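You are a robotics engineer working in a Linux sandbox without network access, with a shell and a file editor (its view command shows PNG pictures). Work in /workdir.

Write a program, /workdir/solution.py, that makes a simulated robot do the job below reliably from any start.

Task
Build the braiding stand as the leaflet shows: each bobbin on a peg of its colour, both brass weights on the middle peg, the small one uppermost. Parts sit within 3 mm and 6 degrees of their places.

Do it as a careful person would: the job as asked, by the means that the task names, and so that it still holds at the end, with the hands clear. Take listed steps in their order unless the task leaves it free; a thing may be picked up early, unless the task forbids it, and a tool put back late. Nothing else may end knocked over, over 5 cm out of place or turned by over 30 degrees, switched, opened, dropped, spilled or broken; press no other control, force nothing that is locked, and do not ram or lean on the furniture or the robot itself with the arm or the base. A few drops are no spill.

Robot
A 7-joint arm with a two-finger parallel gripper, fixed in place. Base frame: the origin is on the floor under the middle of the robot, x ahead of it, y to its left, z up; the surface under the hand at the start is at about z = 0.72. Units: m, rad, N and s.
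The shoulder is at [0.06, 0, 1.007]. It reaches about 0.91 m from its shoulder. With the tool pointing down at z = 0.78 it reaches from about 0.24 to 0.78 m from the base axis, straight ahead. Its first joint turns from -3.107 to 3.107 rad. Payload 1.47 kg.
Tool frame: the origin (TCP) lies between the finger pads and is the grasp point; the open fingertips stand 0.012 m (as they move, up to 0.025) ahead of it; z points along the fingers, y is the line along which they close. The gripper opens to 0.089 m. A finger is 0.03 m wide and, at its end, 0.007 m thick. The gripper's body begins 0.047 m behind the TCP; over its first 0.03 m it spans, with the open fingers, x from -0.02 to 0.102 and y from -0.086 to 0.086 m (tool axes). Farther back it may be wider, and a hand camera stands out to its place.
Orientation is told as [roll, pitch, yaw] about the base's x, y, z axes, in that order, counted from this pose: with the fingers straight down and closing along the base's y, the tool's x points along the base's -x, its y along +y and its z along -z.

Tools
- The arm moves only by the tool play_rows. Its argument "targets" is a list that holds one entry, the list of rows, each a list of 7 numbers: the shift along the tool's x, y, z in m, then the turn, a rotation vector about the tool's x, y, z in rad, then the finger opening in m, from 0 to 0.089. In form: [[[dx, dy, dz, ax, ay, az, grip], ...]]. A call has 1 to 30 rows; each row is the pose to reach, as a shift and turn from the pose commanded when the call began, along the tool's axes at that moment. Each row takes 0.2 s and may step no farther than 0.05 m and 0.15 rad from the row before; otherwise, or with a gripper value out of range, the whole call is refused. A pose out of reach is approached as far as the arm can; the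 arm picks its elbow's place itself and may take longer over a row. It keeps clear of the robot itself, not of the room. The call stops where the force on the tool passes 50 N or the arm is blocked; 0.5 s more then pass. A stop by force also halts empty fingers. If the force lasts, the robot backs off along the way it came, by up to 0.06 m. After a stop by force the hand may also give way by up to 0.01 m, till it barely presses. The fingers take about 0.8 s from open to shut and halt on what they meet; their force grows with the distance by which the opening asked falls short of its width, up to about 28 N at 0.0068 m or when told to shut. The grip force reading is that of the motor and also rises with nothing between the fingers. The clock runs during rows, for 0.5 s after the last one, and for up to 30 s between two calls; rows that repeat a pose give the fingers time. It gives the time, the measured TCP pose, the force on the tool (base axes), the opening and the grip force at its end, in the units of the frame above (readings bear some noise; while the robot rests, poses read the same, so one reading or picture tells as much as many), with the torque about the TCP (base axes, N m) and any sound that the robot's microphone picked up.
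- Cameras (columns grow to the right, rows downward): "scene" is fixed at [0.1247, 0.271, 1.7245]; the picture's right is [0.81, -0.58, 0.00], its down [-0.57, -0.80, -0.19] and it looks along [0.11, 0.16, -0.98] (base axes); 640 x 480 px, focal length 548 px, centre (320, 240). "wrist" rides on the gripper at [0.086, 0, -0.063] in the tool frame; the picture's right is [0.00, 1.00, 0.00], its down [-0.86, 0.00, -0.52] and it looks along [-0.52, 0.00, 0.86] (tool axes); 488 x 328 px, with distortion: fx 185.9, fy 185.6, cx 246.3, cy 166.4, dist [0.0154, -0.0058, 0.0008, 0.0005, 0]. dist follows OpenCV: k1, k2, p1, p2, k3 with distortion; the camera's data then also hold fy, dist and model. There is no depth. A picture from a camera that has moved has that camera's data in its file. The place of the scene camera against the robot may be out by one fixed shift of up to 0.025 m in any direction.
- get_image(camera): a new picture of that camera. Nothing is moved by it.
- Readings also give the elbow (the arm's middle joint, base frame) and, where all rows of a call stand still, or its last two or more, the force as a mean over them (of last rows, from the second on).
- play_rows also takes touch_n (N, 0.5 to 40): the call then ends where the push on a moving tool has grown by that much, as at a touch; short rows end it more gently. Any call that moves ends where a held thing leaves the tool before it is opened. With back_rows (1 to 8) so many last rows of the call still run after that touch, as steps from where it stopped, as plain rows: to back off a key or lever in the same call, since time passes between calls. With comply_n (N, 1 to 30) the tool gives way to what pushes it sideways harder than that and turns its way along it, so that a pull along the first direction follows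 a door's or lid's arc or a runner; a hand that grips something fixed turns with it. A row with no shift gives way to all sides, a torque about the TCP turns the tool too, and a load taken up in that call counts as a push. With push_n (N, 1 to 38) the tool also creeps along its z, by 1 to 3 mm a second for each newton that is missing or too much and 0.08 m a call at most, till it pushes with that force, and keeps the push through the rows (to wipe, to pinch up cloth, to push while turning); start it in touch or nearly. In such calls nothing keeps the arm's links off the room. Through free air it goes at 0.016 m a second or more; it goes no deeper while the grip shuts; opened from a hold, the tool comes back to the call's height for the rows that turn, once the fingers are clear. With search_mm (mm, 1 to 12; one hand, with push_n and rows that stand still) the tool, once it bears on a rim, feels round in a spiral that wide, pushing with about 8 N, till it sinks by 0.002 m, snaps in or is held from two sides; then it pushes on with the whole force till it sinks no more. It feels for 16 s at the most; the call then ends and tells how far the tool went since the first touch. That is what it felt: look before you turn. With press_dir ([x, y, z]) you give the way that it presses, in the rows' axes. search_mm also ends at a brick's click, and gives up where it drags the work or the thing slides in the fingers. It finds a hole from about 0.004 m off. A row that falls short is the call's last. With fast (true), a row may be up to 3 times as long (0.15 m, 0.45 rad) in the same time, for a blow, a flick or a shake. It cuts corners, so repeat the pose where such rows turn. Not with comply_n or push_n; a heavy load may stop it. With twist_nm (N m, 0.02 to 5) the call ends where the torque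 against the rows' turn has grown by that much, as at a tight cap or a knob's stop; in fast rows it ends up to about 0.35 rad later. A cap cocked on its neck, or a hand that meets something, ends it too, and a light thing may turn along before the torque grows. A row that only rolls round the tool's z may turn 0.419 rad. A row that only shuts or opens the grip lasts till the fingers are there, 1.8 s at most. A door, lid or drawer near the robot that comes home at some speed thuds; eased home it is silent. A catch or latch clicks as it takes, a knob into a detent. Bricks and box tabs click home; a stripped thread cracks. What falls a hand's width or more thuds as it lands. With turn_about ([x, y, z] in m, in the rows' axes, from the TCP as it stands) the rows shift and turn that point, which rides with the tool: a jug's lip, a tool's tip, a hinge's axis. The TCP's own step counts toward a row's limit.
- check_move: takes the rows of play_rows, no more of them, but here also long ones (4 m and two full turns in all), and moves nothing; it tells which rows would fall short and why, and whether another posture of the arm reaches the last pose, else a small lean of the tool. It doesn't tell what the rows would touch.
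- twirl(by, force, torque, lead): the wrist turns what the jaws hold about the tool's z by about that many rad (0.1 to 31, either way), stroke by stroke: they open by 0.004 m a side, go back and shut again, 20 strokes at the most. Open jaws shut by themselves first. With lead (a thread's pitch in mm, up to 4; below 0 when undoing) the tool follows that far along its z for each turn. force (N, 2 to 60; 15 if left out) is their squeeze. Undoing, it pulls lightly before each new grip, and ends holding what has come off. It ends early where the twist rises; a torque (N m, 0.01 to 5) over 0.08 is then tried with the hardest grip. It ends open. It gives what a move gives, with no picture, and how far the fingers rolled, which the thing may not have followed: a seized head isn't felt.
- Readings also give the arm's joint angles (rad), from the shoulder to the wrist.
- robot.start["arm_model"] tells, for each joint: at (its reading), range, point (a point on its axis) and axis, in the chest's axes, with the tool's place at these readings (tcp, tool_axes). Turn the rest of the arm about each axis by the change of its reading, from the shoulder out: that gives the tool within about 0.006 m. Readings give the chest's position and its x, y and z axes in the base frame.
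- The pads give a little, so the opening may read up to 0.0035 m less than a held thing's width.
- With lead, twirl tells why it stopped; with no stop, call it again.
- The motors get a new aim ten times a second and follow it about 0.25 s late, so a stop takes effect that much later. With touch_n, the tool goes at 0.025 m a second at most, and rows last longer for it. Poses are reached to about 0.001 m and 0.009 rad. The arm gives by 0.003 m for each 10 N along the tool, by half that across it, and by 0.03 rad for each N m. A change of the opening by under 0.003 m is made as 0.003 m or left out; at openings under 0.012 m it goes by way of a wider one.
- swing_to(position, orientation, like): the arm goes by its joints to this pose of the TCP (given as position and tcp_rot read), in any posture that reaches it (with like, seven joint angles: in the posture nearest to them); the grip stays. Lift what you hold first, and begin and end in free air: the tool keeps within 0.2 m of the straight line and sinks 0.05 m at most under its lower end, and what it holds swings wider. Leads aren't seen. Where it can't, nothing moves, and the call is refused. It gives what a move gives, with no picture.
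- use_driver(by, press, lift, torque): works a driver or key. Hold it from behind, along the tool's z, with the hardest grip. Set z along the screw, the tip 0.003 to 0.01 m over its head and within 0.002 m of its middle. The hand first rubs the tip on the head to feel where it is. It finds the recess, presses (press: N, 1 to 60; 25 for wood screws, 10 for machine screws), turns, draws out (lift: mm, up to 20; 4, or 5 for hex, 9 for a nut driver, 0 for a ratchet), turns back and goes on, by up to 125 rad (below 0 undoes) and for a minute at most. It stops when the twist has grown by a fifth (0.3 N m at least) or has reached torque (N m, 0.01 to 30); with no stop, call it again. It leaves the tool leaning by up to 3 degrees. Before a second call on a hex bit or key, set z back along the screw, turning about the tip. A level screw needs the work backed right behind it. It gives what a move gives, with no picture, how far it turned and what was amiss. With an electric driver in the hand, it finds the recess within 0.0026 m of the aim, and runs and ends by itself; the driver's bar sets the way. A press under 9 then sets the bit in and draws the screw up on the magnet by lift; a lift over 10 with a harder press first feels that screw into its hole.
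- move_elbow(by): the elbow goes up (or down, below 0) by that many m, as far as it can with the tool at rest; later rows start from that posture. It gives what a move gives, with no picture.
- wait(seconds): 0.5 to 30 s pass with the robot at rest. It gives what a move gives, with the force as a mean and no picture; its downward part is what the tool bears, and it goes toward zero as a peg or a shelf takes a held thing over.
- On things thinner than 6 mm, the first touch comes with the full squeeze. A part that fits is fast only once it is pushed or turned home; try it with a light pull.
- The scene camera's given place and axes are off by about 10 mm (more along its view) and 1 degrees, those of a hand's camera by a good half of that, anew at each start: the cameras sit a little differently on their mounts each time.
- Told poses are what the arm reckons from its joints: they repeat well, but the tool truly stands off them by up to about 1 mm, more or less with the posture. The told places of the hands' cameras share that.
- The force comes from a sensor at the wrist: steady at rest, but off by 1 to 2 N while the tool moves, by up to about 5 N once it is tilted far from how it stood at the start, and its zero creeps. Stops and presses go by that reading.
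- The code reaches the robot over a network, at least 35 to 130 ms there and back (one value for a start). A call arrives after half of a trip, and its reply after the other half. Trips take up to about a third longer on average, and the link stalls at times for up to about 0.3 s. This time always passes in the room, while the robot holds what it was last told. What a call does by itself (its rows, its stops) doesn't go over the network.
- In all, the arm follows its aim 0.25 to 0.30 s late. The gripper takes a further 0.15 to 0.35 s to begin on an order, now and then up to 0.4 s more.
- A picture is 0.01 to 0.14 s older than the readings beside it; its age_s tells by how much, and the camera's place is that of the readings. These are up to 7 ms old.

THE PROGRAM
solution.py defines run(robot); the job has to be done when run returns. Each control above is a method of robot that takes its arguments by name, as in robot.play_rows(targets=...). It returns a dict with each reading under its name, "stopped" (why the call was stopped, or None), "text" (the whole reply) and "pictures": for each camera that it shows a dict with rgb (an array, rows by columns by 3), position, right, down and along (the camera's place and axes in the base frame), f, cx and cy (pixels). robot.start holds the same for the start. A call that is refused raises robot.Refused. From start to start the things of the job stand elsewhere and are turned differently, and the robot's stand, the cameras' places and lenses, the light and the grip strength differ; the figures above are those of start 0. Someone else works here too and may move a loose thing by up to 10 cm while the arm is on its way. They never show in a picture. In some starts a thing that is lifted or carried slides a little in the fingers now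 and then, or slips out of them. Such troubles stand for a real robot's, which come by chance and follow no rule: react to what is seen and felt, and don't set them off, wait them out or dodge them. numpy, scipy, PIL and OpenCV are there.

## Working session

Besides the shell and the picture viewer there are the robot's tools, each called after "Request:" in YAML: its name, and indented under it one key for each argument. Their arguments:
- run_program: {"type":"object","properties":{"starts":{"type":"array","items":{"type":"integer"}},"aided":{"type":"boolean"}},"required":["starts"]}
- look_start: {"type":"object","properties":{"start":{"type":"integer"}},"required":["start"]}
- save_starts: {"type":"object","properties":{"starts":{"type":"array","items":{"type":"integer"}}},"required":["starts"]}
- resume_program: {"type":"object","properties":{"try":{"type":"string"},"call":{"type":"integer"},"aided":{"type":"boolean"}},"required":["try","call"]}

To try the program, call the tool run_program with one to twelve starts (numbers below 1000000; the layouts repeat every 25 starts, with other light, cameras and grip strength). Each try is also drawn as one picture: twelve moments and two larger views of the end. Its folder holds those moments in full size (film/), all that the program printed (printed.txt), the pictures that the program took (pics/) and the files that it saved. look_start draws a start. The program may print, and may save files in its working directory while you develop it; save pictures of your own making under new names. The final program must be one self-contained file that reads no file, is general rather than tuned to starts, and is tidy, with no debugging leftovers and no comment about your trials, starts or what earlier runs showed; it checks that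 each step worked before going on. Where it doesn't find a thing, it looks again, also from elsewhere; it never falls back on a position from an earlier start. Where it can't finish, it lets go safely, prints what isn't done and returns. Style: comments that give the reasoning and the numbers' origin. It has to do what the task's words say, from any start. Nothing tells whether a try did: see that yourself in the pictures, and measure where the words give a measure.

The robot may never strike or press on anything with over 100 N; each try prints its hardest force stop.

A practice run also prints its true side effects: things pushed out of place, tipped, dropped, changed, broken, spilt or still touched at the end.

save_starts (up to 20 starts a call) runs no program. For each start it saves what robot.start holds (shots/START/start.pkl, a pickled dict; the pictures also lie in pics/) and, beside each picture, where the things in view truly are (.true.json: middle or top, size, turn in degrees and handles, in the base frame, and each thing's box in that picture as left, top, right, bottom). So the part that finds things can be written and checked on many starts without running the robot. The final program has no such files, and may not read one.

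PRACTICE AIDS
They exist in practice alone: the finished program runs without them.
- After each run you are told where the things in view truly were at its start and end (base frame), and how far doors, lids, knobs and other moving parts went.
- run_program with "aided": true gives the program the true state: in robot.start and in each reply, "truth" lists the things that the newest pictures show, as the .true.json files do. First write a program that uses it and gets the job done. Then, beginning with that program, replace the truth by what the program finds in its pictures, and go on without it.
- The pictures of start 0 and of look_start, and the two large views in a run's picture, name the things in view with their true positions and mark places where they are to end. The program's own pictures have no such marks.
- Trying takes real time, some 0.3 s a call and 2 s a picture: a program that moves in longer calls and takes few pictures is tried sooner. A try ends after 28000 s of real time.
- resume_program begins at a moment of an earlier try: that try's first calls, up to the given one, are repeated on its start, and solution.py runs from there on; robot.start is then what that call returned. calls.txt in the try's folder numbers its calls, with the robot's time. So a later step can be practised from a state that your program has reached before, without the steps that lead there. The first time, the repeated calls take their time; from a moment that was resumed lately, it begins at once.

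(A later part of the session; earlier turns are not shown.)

```bash
cd /workdir && ls && wc -l src/*.py && cat build.sh && cat ed.py
```

```text
arm0.py
arm1.py
build.sh
cal.pkl
cal0.pkl
dev.py
e1.py
ed.py
final.py
geo.pkl
geo.py
held.pkl
held2.pkl
held_a.pkl
held_l.pkl
held_r.pkl
mkresume.py
mont.py
pics
rep.sh
runs
shots
show.py
solution.py
src
src_v1
src_v2
src_v3
src_v4
start0
surv.py
t1.py
t10.py
t11.py
t12.py
t13.py
t14.py
t15.py
t16.py
t17.py
t18.py
t19.py
t2.py
t20.py
t21.py
t22.py
t23.py
t24.py
t25.py
t26.py
t27.py
t28.py
t29.py
t3.py
t30.py
t31.py
t32.py
t33.py
t34.py
t35.py
t36.py
t37.py
t38.py
t39.py
t4.py
t40.py
t41.py
t42.py
t43.py
t44.py
t45.py
t46.py
t47.py
t48.py
t5.py
t6.py
t7.py
t8.py
t9.py
tops.pkl
tr.py
v
vis0.py
   98 src/a_head.py
  155 src/b_shapes.py
  207 src/c2_find.py
  164 src/c_view.py
   26 src/collect.py
  195 src/d_arm.py
  288 src/e_scene.py
  474 src/f_job.py
   62 src/z_dev.py
   24 src/z_inject.py
   12 src/z_slide.py
 1705 total
cd /workdir/src; cat a_head.py b_shapes.py c_view.py c2_find.py d_arm.py e_scene.py f_job.py > ../final.py
if [ "$1" = final ]; then cp ../final.py ../solution.py; else cat ../final.py z_dev.py > ../solution.py; fi
cd ..; python -c "import solution"
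if [ "$1" = inject ]; then cat src/z_inject.py >> solution.py; fi
if [ "$1" = slide ]; then cat src/z_slide.py >> solution.py; fi
def sub(f,a,b,n=1):
    s=open('/workdir/src/'+f).read(); assert s.count(a)==n,(f,a,s.count(a)); open('/workdir/src/'+f,'w').write(s.replace(a,b))
def between(f,a,b,new):
    s=open('/workdir/src/'+f).read(); i=s.index(a); j=s.index(b,i); open('/workdir/src/'+f,'w').write(s[:i]+new+s[j:])
```

```bash
cd /workdir && cat src/f_job.py
```

```text
# ------------------------------------------------------------------- the job

HIGH = 1.03  # a height of the TCP that clears the leaflets (0.27 m) and the finished stand (0.2 m)
PATIENCE = 12  # setbacks in a row, with no part fitted, before it gives up


class Job:
    def __init__(self, robot):
        self.robot, self.arm, self.scene = robot, Arm(robot), Scene()
        self.mount = np.zeros(6)  # the correction to the camera's told place
        self.held = None  # a Thing, with its pose in the tool's frame
        self.grasp = None  # that pose as it was when the fingers closed
        self.source = None  # the same Thing as it was before it was taken
        self.unsure = None  # a place that a part was brought over, but not yet seen in
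        self.snags = []  # the tool's poses at troubles since the last part was fitted

    # ---- moving and looking

    def look(self):
        picture = self.robot.get_image(camera="wrist")["pictures"]["wrist"]
        return View(picture, self.arm.tool, self.arm.width, self.mount)

    def balls(self):
        balls = hand_balls(max(self.arm.width, self.arm.grip))
        if self.held:
            part = part_balls(self.held.shape, sliding=True)
            balls = np.vstack([balls, np.column_stack([self.held.pose.out(part[:, :3]), part[:, 3]])])
        return balls

    def travel(self, goal):
        """Up, across and down, by the lowest way that is clear."""
        arm, balls = self.arm, self.balls()
        start, least, way = arm.tool, np.inf, None
        far = max(start.p, goal.p, key=arm.radius)
        for rise, bulge, ramp in itertools.product((0, 0.02, 0.05, 0.09, 0.14, 0.2), (0, -0.06, 0.06, -0.12), (0, 1)):
            cost = 4 * rise + 3 * abs(bulge) + 0.3 * ramp
            if cost < least:
                z = max(start.p[2], goal.p[2]) + rise
                up, over = (Pose(at_height(pose.p, z), pose.R) for pose in (start, goal))
                across = [up] + arm.arc(up, over, bulge)
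                if ramp:  # far out, the arm reaches only low down: slope to there at 45 degrees
                    across = [pose.shifted(min(0, far[2] + 0.02 + apart(pose.p, far) - z) * UP) for pose in across]
                cost += 3 * self.scene.crowding(across, balls, margin=0.025).max() + max(map(arm.strain, across))
            if cost < least:  # a corner's pose comes twice, or the arm would cut it
                least, way = cost, arm.line(start, across[0]) + across + across[-1:] + arm.line(across[-1], goal)
        arm.aim = start
        arm.play(way)

    def go(self, goal):
        """Travel to goal, from a plain posture if the present one doesn't lead there."""
        if self.held or not self.arm.wound_up():
            with suppress(OutOfReach):
                return self.travel(goal)
        self.arm.unwind(hang=LEG.height if self.held and self.held.shape is LEG else 0.03)
        try:
            return self.travel(goal)
        except OutOfReach:
            self.snags.append(goal)
            raise

    def view_from(self, radius, azimuth):
        self.go(Pose(at_height(self.arm.shoulder + radius * level(azimuth), HIGH), tool_axes(azimuth, LOOK_DOWN)))
        return self.look()

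    def find_base(self):
        """Sweep to both sides till the base shows."""
        scene, known = self.scene, self.scene.base
        ahead = self.arm.azimuth(known.pose.p if known else self.arm.tool.p)
        for radius, aside in itertools.product((0.45, 0.33), (0, 0.5, -0.5, 1.0, -1.0, 1.5, -1.5)):
            view = self.view_from(radius, ahead + aside)
            for base in spot_base(view):
                if known:  # of four turns that look alike, the nearest keeps the colours right
                    base.pose = max(alike(base.pose, BASE), key=lambda pose: pose.R[:, 0] @ known.pose.R[:, 0])
                scene.base = base
                # While the camera's place is uncertain, the base's height is left free.
                if fit(scene.pattern(), [view], [0.01, 0.01, 0.01, 0, 0, 0.1], scene.built()[1:], (5, 3, 2)) > 0.55:
                    return
            scene.base = known
        raise Trouble("the base is not in sight")

    def survey(self):
        """Look over the table.  The first time, the base also calibrates the camera."""
        arm, scene = self.arm, self.scene
        arm.grip = OPEN
        calibrated = self.mount.any()
        if not calibrated:
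            self.find_base()
        azimuth = arm.azimuth(scene.base.pose.p)
        # A picture spans about 0.9 m of the table, and these show each spot within reach from several sides.
        views = [self.view_from(radius, azimuth + aside) for radius, aside in
                 ((0.45, -0.6), (0.45, 0), (0.45, 0.6), (0.58, 0.45), (0.58, 0), (0.58, -0.45))]
        # Turning and tilting the hand tells the camera's shift from the base's place.
        for twist, tilt in ((-1.6, 0.44), (0, 0), (1.6, 0.44)):
            point = scene.base.pose.p - 0.03 * level(azimuth + twist)
            self.go(Pose(at_height(point, 0.99), tool_axes(azimuth + twist, tilt)))
            views.append(self.look())
        if not calibrated:
            self.calibrate(views)
        elif scene.follow_base(views) < 0.5:
            self.find_base()
            scene.follow_base(views, rough=True)
        if self.unsure:  # a part that slipped over its place may have fallen home
            self.unsure.filled = scene.sits(self.unsure.shape, views, scene.seat(self.unsure))
            self.unsure = None
        scene.leaflet = spot_leaflet(views, scene.base, azimuth) or scene.leaflet
        scene.take_stock(views)
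        # Where parts are missing, look from nearer in and from farther round.
        for radius, asides in ((0.32, (0.8, 0, -0.8)), (0.55, (-1.0, -0.2, 0.2, 1.0))):
            if len(scene.loose) < len(scene.free()):
                views += [self.view_from(radius, azimuth + aside) for aside in asides]
                scene.take_stock(views)
        scene.first_views = scene.first_views or views

    def calibrate(self, views):
        """Fit the camera's mount along with the base, and read the discs' colours."""
        scene, reaches = self.scene, (9, 7, 5, 3, 2, 1.5, 1.5)
        if fit(scene.base, views, [0.02, 0.02, 0, 0, 0, 0.1], scene.built(), reaches, self.mount) < 0.6:
            self.mount[:] = 0
            raise Trouble("the base's pattern doesn't match")
        for place in scene.free(BOBBIN):
            ring = scene.base.pose.out(circle(0.7 * DISC_RADIUS, BASE.height, 12, place.at)[0])
            place.colour = colour_at((view, ring) for view in views)

    # ---- choosing

    def costs(self, tools, balls, but=None):
        """For each of these tool poses, how little room it leaves the hand and the arm."""
        costs = self.scene.crowding(tools, balls, but) + [self.arm.strain(tool) for tool in tools]
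        for snag in self.snags:  # come from another side than the one that failed
            same = [apart(tool.p, snag.p) < 0.01 and abs(tool.R[:, 1] @ snag.R[:, 1]) > 0.85 for tool in tools]
            costs += 2 * np.array(same)
        return costs

    def way_in(self, seats, shape, grip, but=None):
        """The cost and the tool pose of the best way to bring a part, held like that, to one of the seats."""
        tools = [pose @ grip for seat in seats for pose in alike(seat, shape)]
        costs = self.costs(tools, hand_balls(grip_width(shape) + LET_GO), but)
        return costs.min(), tools[costs.argmin()]

    def best_grip(self, part, choices, seats=()):
        """The cost, the part's pose and the grip of the best choice, which also has room at one of the seats."""
        found = []
        for grip, cost in choices:
            poses = presentations(part, grip)
            here = self.costs([pose @ grip for pose in poses], hand_balls(grip_width(part.shape) + GAPE), part)
            there = self.way_in(seats, part.shape, grip, part)[0] if seats else 0.0
            found.append((cost + here.min() + there, poses[here.argmin()], grip))
        return min(found, key=lambda choice: choice[0])

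    def place_for(self, part):
        """The farthest that suits it, which then doesn't stand in the way of the next."""
        places = [place for place in self.scene.free(part.shape) if place.suits(part)]
        if part.lies():  # the hand will come from the side, so room counts most
            choices = righting_grips(part.shape)
            return min(places, key=lambda place: self.best_grip(part, choices, [self.scene.seat(place)])[0])
        return max(places, key=lambda place: apart(self.scene.seat(place).p, part.pose.p))

    def next_part(self):
        shape, base = self.scene.free()[0].shape, self.scene.base

        def rank(part):
            if base.distance(part.middle()) < 0.02:  # it has fallen onto the base, where it is in the way
                return 0, 0.0
            if shape is LEG:  # a toppled one needs room at its socket; the nearest has a free way there
                return 2 - part.lies(), apart(part.pose.p, base.pose.p)
            # A toppled bobbin needs room where it lies.  The farthest needs the
            # most tilt, for which the base has room while it is empty.
            return 2 + part.lies(), -self.arm.radius(part.pose.p)

        parts = [part for part in self.scene.loose if part.shape is shape]
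        if shape is BOBBIN:
            parts = [part for part in parts if any(place.suits(part) for place in self.scene.free(BOBBIN))]
        if not parts:
            raise Trouble(f"no {shape.name} is in sight")
        return min(parts, key=rank)

    # ---- picking up

    def pick(self, part, choices, seats=()):
        arm, scene, shape = self.arm, self.scene, part.shape
        _, part.pose, grip = self.best_grip(part, choices, seats)
        arm.grip = grip_width(shape) + GAPE
        self.go((part.pose @ grip).shifted(0.055 * UP))
        # Look from above, and again with the part between the fingers.
        self.follow(part, 0.006)
        tool = part.pose @ grip
        arm.reach(Pose(at_height(tool.p, arm.tool.p[2] - 0.005), tool.R))
        if arm.shift((tool.p[2] - arm.tool.p[2]) * UP, step=0.01, touch=6):
            if part.lies():
                self.roll_clear(part)
            raise Trouble(f"the fingers met something beside the {shape.name}")
        if not part.lies():  # seen end on, a lying part tells little
            self.follow(part, 0.003)
        if np.linalg.norm((part.pose @ grip).p - arm.tool.p) > 0.0015:
            arm.reach(part.pose @ grip)
        # Closing centres the part between the pads and squares it to them.
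        seen = arm.tool.inverse() @ part.pose
        axis = seen.R[:, 2]
        hold = Pose([seen.p[0], grip.inverse().p[1], seen.p[2]], turn(np.cross(axis, axis * [1, 0, 1])) @ seen.R)
        arm.set_grip(0)
        if abs(arm.width - grip_width(shape)) > 0.004:  # the pads give by up to 3.5 mm
            raise Trouble(f"the fingers didn't close on the {shape.name}")
        scene.loose.remove(part)
        if shape is not TOP and part.middle()[2] < TABLE + 0.022:
            scene.vacated.append(at_height(part.middle(), TABLE))
        self.held, self.grasp, self.source = Thing(shape, hold, pivot=hold.into([0, 0, 0.01])), hold, part
        arm.shift(0.045 * UP, step=0.012)  # clear of its block and its neighbours

    def follow(self, part, within):
        """Fit a loose part anew, in case it has been moved."""
        if locate(part, [self.look()], self.scene.things(), within) < 0.35:
            raise Trouble(f"the {part.shape.name} is not where it was")

    # ---- putting in place

    def in_hand(self):
        return self.arm.tool @ self.held.pose

    def check_hold(self):
        """A leg that has slid far is still held by its upper tenon."""
        shape = self.held.shape
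        least = 2 * SOCKET_RADIUS if shape is LEG else grip_width(shape)
        if not least - 0.005 < self.arm.width < grip_width(shape) + 0.005:
            raise Trouble(f"the {shape.name} has left the pads")

    def measure_held(self, view):
        """Fit the held part as it should be, and as if it had slid down the pads."""
        self.check_hold()
        shape, expected = self.held.shape, replace(self.held, pose=self.in_hand())
        spin = 0.02 * (shape is TOP)

        def attempt(doubt, slide=0.0, play=0.0, swing=0.0):
            """The farther from what is expected, the more has to speak for it."""
            part = replace(expected, pose=expected.pose.shifted(-slide * UP))
            if play:  # the pads leave it free along x and z, and to turn about y
                search(part, [view], [0.002 + 0.015 * swing, 0, play, 0, swing, 3 * spin], count=int(3e5 * play))
            # A small part's tilt is known better from its grasp than a picture tells it.
            tilt = 0.015 if swing or shape in (LEG, TOP) else 0
            return fit(part, [view], [0.002, 0.001, 0.002 if play else 0.0005, tilt / 3, tilt, spin]) - doubt, part

        slides = np.arange(-2, most_slide(shape) / 0.004) * 0.004
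        if shape is LEG:  # its sides fit at any slide, but the opening tells whether its shoulder is in the pads
            over = expected.pose.into(self.arm.tool.p)[2] + slides - (LEG.height - TENON)
            slides = slides[over < 0.028 if self.arm.width > grip_width(LEG) - 0.004 else over > 0.014]
        fits = [attempt(0)] * (0 in slides) + [attempt(0.06 + abs(slide), slide, 0.002) for slide in slides]
        # Seen end on, a part looks much the same when tilted: only a poor fit speaks for that.
        if max(share for share, _ in fits) < 0.58:
            fits.append(attempt(0.2, play=0.012, swing=0.2))
        share, part = max(fits, key=lambda pair: pair[0])
        if share < 0.35:
            raise Trouble(f"the {shape.name} has shifted in the fingers")
        self.held.pose = self.arm.tool.inverse() @ part.pose
        return part

    def measure(self):
        """Fit base and held part in one picture, so that the camera's errors cancel."""
        view = self.look()
        part = self.measure_held(view)
        if self.scene.follow_base([view], part) < 0.45:
            raise Trouble("the base is not where it was")
        if part.shape is TOP:
            self.scene.follow_legs(view, part)

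    def nearest(self, seat):
        """The seat's pose that the held part reaches with the least turning."""
        now = self.in_hand()
        if self.held.shape is TOP:
            return max(alike(seat, TOP), key=lambda pose: pose.R[:, 0] @ now.R[:, 0])
        return Pose(seat.p, turn(np.cross(now.R[:, 2], seat.R[:, 2])) @ now.R)

    def line_up(self, place):
        """Bring the held part 5 mm over its fit; returns its pose when home."""
        for _ in range(4):
            if place.shape is TOP:  # over its place, it hides the stand
                self.measure_held(self.look())
            else:
                self.measure()
            seat = self.nearest(self.scene.seat(place))
            hover = seat.shifted((place.lead + 0.005) * UP)
            near = np.linalg.norm(hover.p - self.in_hand().p) < 0.003
            self.arm.reach(hover @ self.held.pose.inverse(), still=2)
            if near:
                break
        return seat

    def put(self, place):
        arm, scene = self.arm, self.scene
        tool = self.way_in([scene.seat(place)], place.shape, self.held.pose.inverse())[1]
        tool = tool.shifted((place.lead + most_slide(place.shape) + 0.007) * UP)
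        if place.shape is TOP:  # first look at the legs, past the top's rim
            self.go(tool.shifted(0.02 * UP + 0.13 * np.sign(self.held.pose.p[1]) * tool.R[:, 1]))
            self.measure()
        self.go(tool)
        self.unsure = place
        # A chamfer catches within 1.5 mm, so tries 2 mm apart leave no gap.
        for aside in [np.zeros(3)] * 2 + [0.002 * level(k * np.pi / 3) for k in range(6)]:
            seat = self.line_up(place)
            if self.press_home(seat.shifted(aside), place.lead):
                break
            # It stands on the rim, which tells how far it has slid in the fingers.
            slid = self.in_hand().p[2] - seat.p[2] - place.lead
            if 0.0015 < abs(slid) < 0.015:
                self.held.pose = arm.tool.inverse() @ self.in_hand().shifted(-slid * UP)
            arm.shift((seat.p[2] + place.lead + 0.005 - self.in_hand().p[2]) * UP, step=0.005, still=1)
        else:
            raise Trouble(f"the {place.shape.name} doesn't go into its fit")
        self.release()
        view = self.look()
        if place.shape is not TOP:  # pressing may have nudged the base
            scene.follow_base([view], Thing(place.shape, seat))
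            seat = scene.seat(place)
        if not scene.sits(place.shape, [view], seat):
            raise Trouble(f"the {place.shape.name} doesn't sit in its place")
        place.filled, self.unsure = True, None

    def press_home(self, seat, lead):
        """Lower the part into its fit.  A chamfer pushes it towards the middle: follow that push."""
        arm = self.arm
        error = (seat.p - self.in_hand().p) * [1, 1, 0]
        if np.linalg.norm(error) > 0.0007:  # a row lands up to 1 mm off
            arm.shift(error, still=2)
        rest, was_in = arm.force, False
        for _ in range(7):
            # Far enough for a part that only seems to have slid.  7 N is well
            # over the sensor's error, and too little to drag the base far.
            foot = max(self.in_hand().p[2], (arm.tool @ self.grasp).p[2])
            arm.shift((seat.p[2] - 0.001 - foot) * UP, step=0.002, touch=7)
            self.check_hold()
            # A part that is well into its fit and still binds slides home once it is let go.
            left = self.in_hand().p[2] - seat.p[2]
            if left < 0.0015 or was_in:
                return True
            was_in = left < lead - 0.009
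            arm.shift(-0.002 * UP, still=3)
            push = arm.force - rest
            aside = np.hypot(*push[:2])
            if aside > max(0.4, 0.15 * push[2]):
                arm.shift(0.0006 * push * [1, 1, 0] / aside + 0.002 * UP, still=1)
            elif push[2] > 1.2:
                break
        return was_in

    def release(self):
        self.held = None
        self.arm.set_grip(max(self.arm.grip, self.arm.width + LET_GO))
        with suppress(OutOfReach):
            self.arm.shift(0.05 * UP, step=0.012, still=1)

    def set_down(self, tool):
        """Lower the held part till it touches, about at that tool pose, and let go."""
        height = most_slide(self.held.shape) + 0.01
        self.go(tool.shifted(height * UP))
        self.arm.shift(-(height + 0.015) * UP, step=0.003, touch=4)
        self.release()

    # ---- recovering

    def roll_clear(self, part):
        """Roll a toppled part away from what it rests against, under the shut fingertips."""
        arm, shape, (_, across, axis) = self.arm, part.shape, part.pose.R.T
        tight = self.scene.crowding([part.pose.shifted(k * across) for k in (-0.015, 0.015)], part_balls(shape), part)
        away = across if tight[1] < tight[0] else -across
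        arm.shift(0.025 * UP)
        arm.set_grip(0)
        edge = [-np.sign(arm.tool.R[2, 0]) * PAD, 0, tip_ahead(0)]  # the fingertips' lowest
        along = np.clip((arm.tool.out(edge) - part.middle()) @ axis, -0.35 * shape.height, 0.35 * shape.height)
        crest = part.middle() + along * axis + shape.radius * UP
        # The part rolls half as far as the tips move, and has to stay under them.
        for rolled in (0, 0.007, 0.014):
            arm.reach(arm.tool.shifted(crest + (rolled - 0.002) * away + 0.008 * UP - arm.tool.out(edge)))
            arm.shift(-0.014 * UP, step=0.002, touch=3)
            arm.shift(-0.002 * UP)
            arm.shift(0.014 * away, step=0.003)
            arm.shift(0.012 * UP, step=0.004)
        arm.shift(0.025 * UP)

    def set_out(self, part):
        """Make a toppled part fit to be taken to its place; returns it as it is left."""
        righting, carrying = (self.best_grip(part, ways(part.shape))[0] for ways in (righting_grips, carrying_grips))
        if righting > carrying + 0.3:  # it is hemmed in
            part = self.move(part, upright=False)
        if part.shape is BOBBIN:  # held from the side, it has no room among the others; a leg has
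            part = self.move(part, upright=True)
        return part

    def move(self, part, upright):
        """Bring a toppled part to a free spot of the table, on its end or still lying."""
        scene, shape = self.scene, part.shape
        others = [thing for thing in scene.things() if thing is not part]
        spots = [Pose(point) for point in scene.vacated + [at_height(part.middle(), TABLE)]
                 if min(other.distance(point + 0.01 * UP) for other in others) > 0.035]
        if not spots:
            raise Trouble(f"there is no room to set the {shape.name} down")
        poses = [pose if upright else pose @ lying(shape) for spot in spots for pose in alike(spot, shape)]
        if upright:
            self.pick(part, righting_grips(shape), spots)
            later = 0.0
        else:
            self.pick(part, carrying_grips(shape))
            later = [self.best_grip(Thing(shape, pose), righting_grips(shape))[0] for pose in poses]
        tools = [pose @ self.held.pose.inverse() for pose in poses]
        best = np.argmin(self.costs(tools, self.balls()) + later)
        self.set_down(tools[best])
        scene.loose.append(replace(part, pose=poses[best]))
        return scene.loose[-1]

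    def put_back(self):
        """Take the held part back to where it came from; a leg goes into its hole in the block."""
        arm = self.arm
        arm.rise_to(arm.tool.p[2] + 0.03)
        if self.held.shape is not LEG or self.source.lies():
            return self.set_down(self.source.pose @ self.held.pose.inverse())
        self.go((self.source.pose @ self.held.pose.inverse()).shifted((TENON + most_slide(LEG) + 0.01) * UP))
        self.measure_held(self.look())
        seat = self.nearest(self.source.pose)
        arm.reach(seat.shifted((TENON + 0.005) * UP) @ self.held.pose.inverse(), still=2)
        self.press_home(seat, TENON)
        return self.release()

    def empty_hand(self):
        """A part that is still held goes back, or else straight down till it touches something."""
        arm = self.arm
        if self.held and arm.width > 0.005:
            with suppress(Trouble, self.robot.Refused):
                return self.put_back()
        if self.held and arm.width > 0.005:
            with suppress(Trouble):
                arm.shift((TABLE + 0.02 - arm.tool.p[2]) * UP, step=0.004, touch=4)
        return self.release()

    # ---- the whole

    def build(self):
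        scene, setbacks, known = self.scene, 0, False
        while scene.free() and setbacks < PATIENCE:
            try:
                if not known:
                    if setbacks:
                        self.empty_hand()
                    self.survey()
                    known = True
                    continue
                part = self.next_part()
                if part.lies():
                    part = self.set_out(part)
                place = self.place_for(part)
                self.pick(part, (righting_grips if part.lies() else grips)(part.shape), [scene.seat(place)])
                self.put(place)
                setbacks, self.snags = 0, []
            except (Trouble, self.robot.Refused) as trouble:
                print(f"Looking again: {trouble}")
                self.snags.append(self.arm.tool)
                setbacks, known = setbacks + 1, False

    def withdraw(self):
        """Leave the hand empty and clear of the stand, and say what is left to do."""
        if self.scene.free():
            with suppress(Trouble, self.robot.Refused):
                self.empty_hand()
        with suppress(Trouble, self.robot.Refused):
            self.arm.rise_to(HIGH)
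        left = Counter(place.shape.name for place in self.scene.free())
        if left:
            print("Not fitted: " + ", ".join(f"{count} x {name}" for name, count in left.items()))
        else:
            print("The stand is built.")


def run(robot):
    job = Job(robot)
    job.build()
    job.withdraw()
```

```bash
cd /workdir && cat src/a_head.py src/b_shapes.py src/c_view.py
```

```text
"""Build the braiding stand as its leaflet shows.

Order (leaflet): large weight, small weight, eight bobbins, four legs, top.

Everything is found with the wrist camera.  The base is a known pattern, so it
also serves to calibrate that camera's mount.  Each part is measured once more
in the fingers, right over its place, so that errors of the camera and of the
arm cancel; the last millimetre is felt along the chamfer of the fit.
Lengths are in m, angles in rad, forces in N, all in the robot's base frame.
"""
import itertools
from collections import Counter
from contextlib import suppress
from dataclasses import dataclass, replace

import cv2
import numpy as np
from scipy.spatial.transform import Rotation

UP = np.array([0.0, 0.0, 1.0])
TABLE = 0.72  # height of the table, from the robot's description


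class Trouble(Exception):
    """A step did not work as planned."""


class OutOfReach(Trouble):
    """A row fell short of its pose."""


# ------------------------------------------------------------------ geometry

def turn(vector):
    return Rotation.from_rotvec(vector).as_matrix()


def turn_between(a, b):
    """Rotation vector (base axes) that takes the axes a to the axes b."""
    return Rotation.from_matrix(b @ a.T).as_rotvec()


def wrap(angle):
    return (angle + np.pi) % (2 * np.pi) - np.pi


def level(angle):
    """The level unit vector of that compass angle."""
    return np.array([np.cos(angle), np.sin(angle), 0.0])


def compass(vector):
    return np.arctan2(vector[1], vector[0])


def angle_between(a, b):
    return float(np.arctan2(np.linalg.norm(np.cross(a, b)), a @ b))


def apart(a, b):
    """Distance between two points as seen from above."""
    return float(np.hypot(a[0] - b[0], a[1] - b[1]))


def at_height(point, z):
    return np.array([point[0], point[1], z])


class Pose:
    """A place p and axes R (as columns); a @ b is b, given in a's frame."""

    def __init__(self, p, R=np.eye(3)):
        self.p, self.R = np.array(p, float), np.array(R, float)

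    def __matmul__(self, other):
        return Pose(self.p + self.R @ other.p, self.R @ other.R)

    def inverse(self):
        return Pose(-self.R.T @ self.p, self.R.T)

    def out(self, points):
        return np.asarray(points) @ self.R.T + self.p

    def into(self, points):
        return (np.asarray(points) - self.p) @ self.R

    def shifted(self, by):
        return Pose(self.p + by, self.R)

    def nudged(self, step):
        """Shifted by step[:3] and turned by step[3:], both in its own axes."""
        return self @ Pose(step[:3], turn(step[3:]))

    def lean(self):
        """Angle of its z axis from the vertical."""
        return float(np.arccos(np.clip(self.R[2, 2], -1, 1)))




# -------------------------------------------------------------------- shapes
# A shape has its origin in the middle of its underside.  It gives its outline
# as seen from an eye (points and tangents, for the fit to a picture) and the
# distance of points from it (for hidden edges and for the hand's clearance).

def circle(radius, z, count, centre=(0.0, 0.0)):
    angle = (np.arange(count) + 0.5) * 2 * np.pi / count
    out = np.column_stack([np.cos(angle), np.sin(angle), np.zeros(count)])
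    return at_height(centre, z) + radius * out, np.cross(UP, out)


def segment(a, b, count):
    along = np.subtract(b, a)
    points = a + along * (np.arange(count)[:, None] + 0.5) / count
    return points, np.tile(along / np.linalg.norm(along), (count, 1))


def joined(curves):
    return tuple(np.vstack(part) for part in zip(*curves))


class Turned:
    """A turned part, the same either way up.

    `half` is its profile, as (radius, height), from the underside to the middle.
    With `sharp`, the rims of its ends also show where both their faces are in sight.
    """

    def __init__(self, name, height, half, holes=(), sharp=False):
        self.name, self.height, self.holes = name, height, holes
        self.profile = np.array(half + [(r, height - z) for r, z in reversed(half)])
        self.radius = self.profile[:, 0].max()
        self.half = np.array([self.radius, self.radius, height / 2])
        sides = np.diff(self.profile, axis=0)
        sides /= np.linalg.norm(sides, axis=1, keepdims=True)
        self.normals = np.vstack([(0, -1), sides[:, ::-1] * [1, -1], (0, 1)])
        below, above = self.normals[:-1].T, self.normals[1:].T
        self.corners = below[0] * above[1] < below[1] * above[0]  # the hollow ones
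        self.corners[[1, -2]] |= sharp

    def outline(self, eye):
        curves = [circle(r, self.height, 16 if r < 0.01 else 32, at) for at, r in self.holes]
        for (radius, z), corner, below, above in zip(self.profile, self.corners, self.normals, self.normals[1:]):
            # A rim shows where just one of its two faces is turned to the eye,
            # or both are and they meet in a corner.
            points, tangents = circle(radius, z, int(np.clip(2400 * radius, 16, 80)))
            sight = eye - points
            sight = np.column_stack([(sight * np.cross(tangents, UP)).sum(1), sight[:, 2]])
            faces = (sight @ below > 0).astype(int) + (sight @ above > 0)
            shows = (faces == 1) | ((faces == 2) & corner)
            curves.append((points[shows], tangents[shows]))
        for (radius, bottom), (next_radius, top) in zip(self.profile, self.profile[1:]):
            if radius == next_radius and np.hypot(*eye[:2]) > 2 * radius:
                for side in (-1, 1):
                    foot = radius * level(compass(eye) + side * np.arccos(radius / np.hypot(*eye[:2])))
                    curves.append(segment(foot + bottom * UP, foot + top * UP, int((top - bottom) / 0.006) + 1))
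        return joined(curves)

    def distance(self, points):
        z = points[..., 2]
        out = np.hypot(points[..., 0], points[..., 1]) - np.interp(z, *self.profile.T[::-1])
        return np.maximum(out, np.maximum(-z, z - self.height))


class Ring(Turned):
    """The stand's top: a disc with a wide middle hole, its edges chamfered, and four small holes."""

    def __init__(self, name, height, radius, bore, chamfer):
        super().__init__(name, height, [(radius - chamfer, 0), (radius, chamfer)],
                         [(at, SOCKET_RADIUS) for at in SOCKETS])
        self.bore, self.chamfer = bore, chamfer

    def outline(self, eye):
        return joined([super().outline(eye)]
                      + [circle(self.bore, z, 32) for z in (self.chamfer, self.height - self.chamfer)])

    def distance(self, points):
        return np.maximum(super().distance(points), self.bore - np.hypot(points[..., 0], points[..., 1]))


class Block:
    def __init__(self, name, length, width, height):
        self.name, self.height = name, height
        self.half = np.array([length, width, height]) / 2

    def distance(self, points):
        return (np.abs(points - self.half * UP) - self.half).max(-1)


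class Board(Block):
    """The stand's base; its outline is the pattern on its upper face.

    Of a disc with a bobbin on it, only a faint rim is left: the bobbin's hole stands in for it.
    """

    def __init__(self, bobbins=()):
        super().__init__("base", 0.204, 0.204, 0.024)
        self.bobbins = bobbins

    def outline(self, eye):
        corners = [self.half[0] * np.sqrt(2) * level(a) + self.height * UP for a in DIAGONALS]
        bare = [peg for peg in PEGS if all(apart(peg, at) > BORE for at in self.bobbins)]
        return joined([circle(DISC_RADIUS, self.height, 24, at) for at in bare]
                      + [circle(BORE, self.height + BOBBIN.height, 16, at) for at in self.bobbins]
                      + [circle(SOCKET_RADIUS, self.height, 16, at) for at in SOCKETS]
                      + [segment(corners[k - 1], corners[k], 24) for k in range(4)])


@dataclass(eq=False)
class Thing:
    shape: object
    pose: Pose
    colour: np.ndarray = None  # of a bobbin's thread
    pivot: tuple = (0.0, 0.0, 0.0)  # the point, in its own frame, that it would turn about

    def distance(self, points):
        return self.shape.distance(self.pose.into(points))

    def middle(self):
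        return self.pose.out(self.shape.half * UP)

    def lies(self):
        """Whether it has toppled; its x axis is then the upright one."""
        return self.pose.lean() > np.pi / 4

    def bounds(self):
        """The lowest and highest corner of an upright box round it."""
        half = np.abs(self.pose.R) @ self.shape.half
        return self.middle() - half, self.middle() + half

    def nudged(self, steps):
        """Places and axes after shifts steps[..., :3] and turns steps[..., 3:] in its own axes."""
        turns = turn(steps[..., 3:])
        return self.pose.out(steps[..., :3] + self.pivot - turns @ self.pivot), self.pose.R @ turns


# The kit's measures, taken from pictures of its parts.
DIAGONALS = np.pi / 4 + np.arange(4) * np.pi / 2
SOCKETS = [0.0594 * level(a) for a in DIAGONALS]  # the top's holes match them
PEGS = [0.0838 * level(k * np.pi / 2 + side * 0.3674) for k in range(4) for side in (-1, 1)]
DISC_RADIUS, SOCKET_RADIUS, BORE, TENON = 0.0205, 0.0063, 0.0042, 0.018
PEG_HEIGHT, MIDDLE_PEG_HEIGHT = 0.0215, 0.030  # over the base's face
BASE = Board()
LARGE = Turned("large weight", 0.013, [(0.0192, 0), (0.020, 0.0008)], [((0, 0), BORE)], sharp=True)
SMALL = Turned("small weight", 0.013, [(0.0137, 0), (0.0145, 0.0008)], [((0, 0), BORE)], sharp=True)
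BOBBIN = Turned("bobbin", 0.036, [(0.0155, 0), (0.017, 0.0015), (0.017, 0.005), (0.015, 0.005)],
                [((0, 0), BORE)], sharp=True)
LEG = Turned("leg", 0.186, [(0.0046, 0), (0.006, 0.0018), (0.006, TENON), (0.0095, TENON)])
TOP = Ring("top", 0.018, 0.080, 0.027, 0.002)
PEG = Turned("peg", PEG_HEIGHT, [(BORE, 0)])
MIDDLE_PEG = Turned("peg", MIDDLE_PEG_HEIGHT, [(BORE, 0)])
LEAFLET = Block("leaflet", 0.15, 0.42, 0.31)  # a tent card; its face leans back
LEAFLET_LEAN = 0.5


# ------------------------------------------------------------------ pictures

class View:
    """One wrist picture.  `mount` is the correction to the camera's told place."""

    def __init__(self, picture, tool, opening, mount):
        self.rgb = np.asarray(picture["rgb"], np.float32)
        left, _, right = np.linalg.svd(np.column_stack([picture[k] for k in ("right", "down", "along")]))
        self.told = Pose(picture["position"], left @ right)
        self.focal = np.array([picture["f"], picture.get("fy", picture["f"])])
        self.centre = np.array([picture["cx"], picture["cy"]])
        self.lens = picture.get("dist", np.zeros(5))
        self.tool, self.opening = tool, opening
        # Logarithms, so that differences don't depend on the light.  The table is
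        # greenish; wood and brass are warmer, unless a glare has bleached them.
        self.log = np.log(self.rgb + 8)
        self.hue = self.log - self.log.mean(2, keepdims=True)
        glare = np.clip((self.rgb[..., 0] - 215) / 40, 0, 1)
        self.warmth = self.log[..., 0] - self.log[..., 1] + 0.2 * glare
        self.set_mount(mount)

    def set_mount(self, mount):
        """Also masks the fingers, by a wide margin while the mount is unknown."""
        self.camera = self.told.nudged(mount)
        margin = 0.0015 if mount.any() else 0.008
        mask = np.zeros(self.warmth.shape, np.uint8)
        body = self.project(self.tool.out([0.022 + margin, 0, -0.047 + margin]))[1]  # it may fill the lowest rows
        mask[2:min(int(body), len(mask) - 2), 2:-2] = 1
        tip = tip_ahead(self.opening)
        for side, (near, far) in itertools.product((-1, 1), zip(FINGER, FINGER[1:])):
            corners = [(x, side * (self.opening / 2 + y), tip - back + (margin if back == 0 else 0))
                       for x in (-0.015 - margin, 0.015 + margin)
                       for back, thick in (near, far) for y in (-margin / 2, thick + margin)]
            hull = cv2.convexHull(self.project(self.tool.out(corners)).round().astype(np.int32))
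            cv2.fillConvexPoly(mask, hull, 0)
        self.clear = mask.astype(np.float32)

    def project(self, points, camera=None):
        ray = (camera or self.camera).into(points)
        x, y = np.moveaxis(ray[..., :2] / np.maximum(ray[..., 2:], 1e-3), -1, 0)
        k1, k2, p1, p2, k3 = self.lens
        r2 = np.minimum(x * x + y * y, 4.0)  # the lens model holds only within the picture
        gain = 1 + r2 * (k1 + r2 * (k2 + r2 * k3))
        bent = [x * gain + 2 * p1 * x * y + p2 * (r2 + 2 * x * x),
                y * gain + 2 * p2 * x * y + p1 * (r2 + 2 * y * y)]
        return np.stack(bent, -1) * self.focal + self.centre

    @staticmethod
    def sample(image, pixels, smooth=cv2.INTER_LINEAR):
        grid = pixels.reshape(len(pixels), -1, 2).astype(np.float32)
        values = cv2.remap(image, grid, None, smooth)
        return values.reshape(pixels.shape[:-1] + image.shape[2:])

    def at(self, image, points):
        """The image's values at these points, and whether the points are in sight."""
        pixels = np.clip(self.project(points), -1e4, 1e4)
        return self.sample(image, pixels), self.sample(self.clear, pixels) > 0.99

    def in_sight(self, points, others, own=None):
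        """Whether none of the others hides each of these points, which lie on `own`."""
        seen = self.at(self.clear, points)[1]
        sight = self.camera.p - points
        length = np.linalg.norm(sight, axis=1, keepdims=True)
        sight /= length
        for other in others:
            # Follow the lines of sight, up to the camera, through the heights that the other fills.
            low, high = other.bounds()
            ends = np.clip(([low[2], high[2]] - points[:, 2:]) / np.maximum(sight[:, 2:], 0.1), 0.003, length)
            first, last = (points + sight * ends[:, [k]] for k in (0, 1))
            near = seen & (np.maximum(first, last) > low).all(1) & (np.minimum(first, last) < high).all(1)
            if near.any():
                gaps = other.distance(np.linspace(first[near], last[near], 24)).min(0)
                seen[near] = gaps > (-0.0007 if other is own else 0.001)
        return seen

    def outline(self, thing, others=()):
        """Those points of the thing's outline that nothing hides, and their tangents."""
        points, tangents = thing.shape.outline(thing.pose.into(self.camera.p))
        seen = self.in_sight(thing.pose.out(points), {thing, *others}, thing)
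        return points[seen], tangents[seen]

    def across(self, points, tangents):
        """Pixels of the points, and the outline's unit normals there."""
        pixels = self.project(points)
        along = self.project(points + 1e-4 * tangents) - pixels
        along /= np.linalg.norm(along, axis=-1, keepdims=True) + 1e-12
        return pixels, along[..., ::-1] * [1, -1]

    def edges(self, points, tangents, reach):
        """The strongest change of colour within `reach` pixels across the outline."""
        pixels, normals = self.across(points, tangents)
        steps = np.arange(-reach - 1.5, reach + 1.51, 0.25)
        line = pixels[:, None] + steps[:, None] * normals[:, None]
        beside = normals[:, None, ::-1] * [1, -1]
        colour = sum(self.sample(self.rgb, line + k * beside, cv2.INTER_CUBIC) for k in (-0.8, 0, 0.8)) / 3
        change = np.linalg.norm(colour[:, 8:] - colour[:, :-8], axis=2)  # over 2 px, the blur's width
        best = change[:, 2:-2].argmax(1) + 2
        before, peak, after = (change[np.arange(len(best)), best + k] for k in (-2, 0, 2))
        offset = steps[best + 4] + 0.25 * (after - before) / np.maximum(2 * peak - before - after, 1e-6)
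        found = (peak >= np.maximum(before, after)) & (peak > 10)  # grain stays under 10
        return pixels + offset[:, None] * normals, normals, found


def fit(thing, views, spread, others=(), reaches=(4, 2.5, 1.5, 1.5), mount=None):
    """Move the thing till its outline lies on the pictures' edges.

    `spread` is how far it may lie from where it was (three shifts, three turns,
    in its own axes).  A `mount` that is given is fitted along with it.
    Returns the share of the outline that is borne out, by an edge within 0.7 px.
    Chance edges give about a third, and a part in plain view three quarters:
    all limits on that share lie between, the lower ones for what is half hidden.
    """
    start = replace(thing)
    # The mount is said to be off by some 5 mm and 0.01 rad: allow twice that.
    spread = np.r_[spread, [] if mount is None else [0.01] * 3 + [0.02] * 3] + 1e-7
    step = np.r_[np.zeros(6), [] if mount is None else mount] / spread

    def misses(step, matches):
        step = step * spread
        pose = Pose(*start.nudged(step[:6]))
        return np.concatenate([
            ((view.project(pose.out(points), None if mount is None else view.told.nudged(step[6:]))
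              - pixels) * normals).sum(1) for view, points, pixels, normals in matches])

    for reach in reaches:
        matches, total = [], 0
        for view in views:
            points, tangents = view.outline(thing, others)
            if len(points):
                pixels, normals, found = view.edges(thing.pose.out(points), tangents @ thing.pose.R.T, reach)
                matches.append((view, points[found], pixels[found], normals[found]))
                total += len(points)
        if total < 12:
            return 0.0
        for round_ in range(6):  # Gauss-Newton; weights after Cauchy, so that stray edges count little
            miss = misses(step, matches)
            if round_ == 0:
                slope = np.column_stack([(misses(step + 1e-3 * unit, matches) - miss) / 1e-3
                                         for unit in np.eye(len(step))])
            weighted = slope.T / ((0.2 * reach) ** 2 + miss ** 2)
            step = step - np.linalg.solve(weighted @ slope + np.eye(len(step)), weighted @ miss + step)
        thing.pose = Pose(*start.nudged((step * spread)[:6]))
        if mount is not None:
            mount[:] = (step * spread)[6:]
            for view in views:
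                view.set_mount(mount)
    return float((np.abs(misses(step, matches)) < 0.7).sum() / max(total, 40))


def search(thing, views, spread, others=(), count=1500):
    """Move the thing to that pose within `spread` whose outline has most contrast."""
    steps = np.random.default_rng(0).uniform(-1, 1, (count, 6)) * spread
    steps[0] = 0
    places, axes = thing.nudged(steps)
    turns, score = axes.swapaxes(1, 2), np.zeros(count)
    for view in views:
        points, tangents = view.outline(thing, others)
        if len(points):
            pixels, normals = view.across(points @ turns + places[:, None], tangents @ turns)
            change = view.sample(view.log, pixels + 1.5 * normals) - view.sample(view.log, pixels - 1.5 * normals)
            score += (np.linalg.norm(change, axis=-1).clip(0, 0.6) * view.sample(view.clear, pixels)).sum(1)
    thing.pose = Pose(places[score.argmax()], axes[score.argmax()])
```

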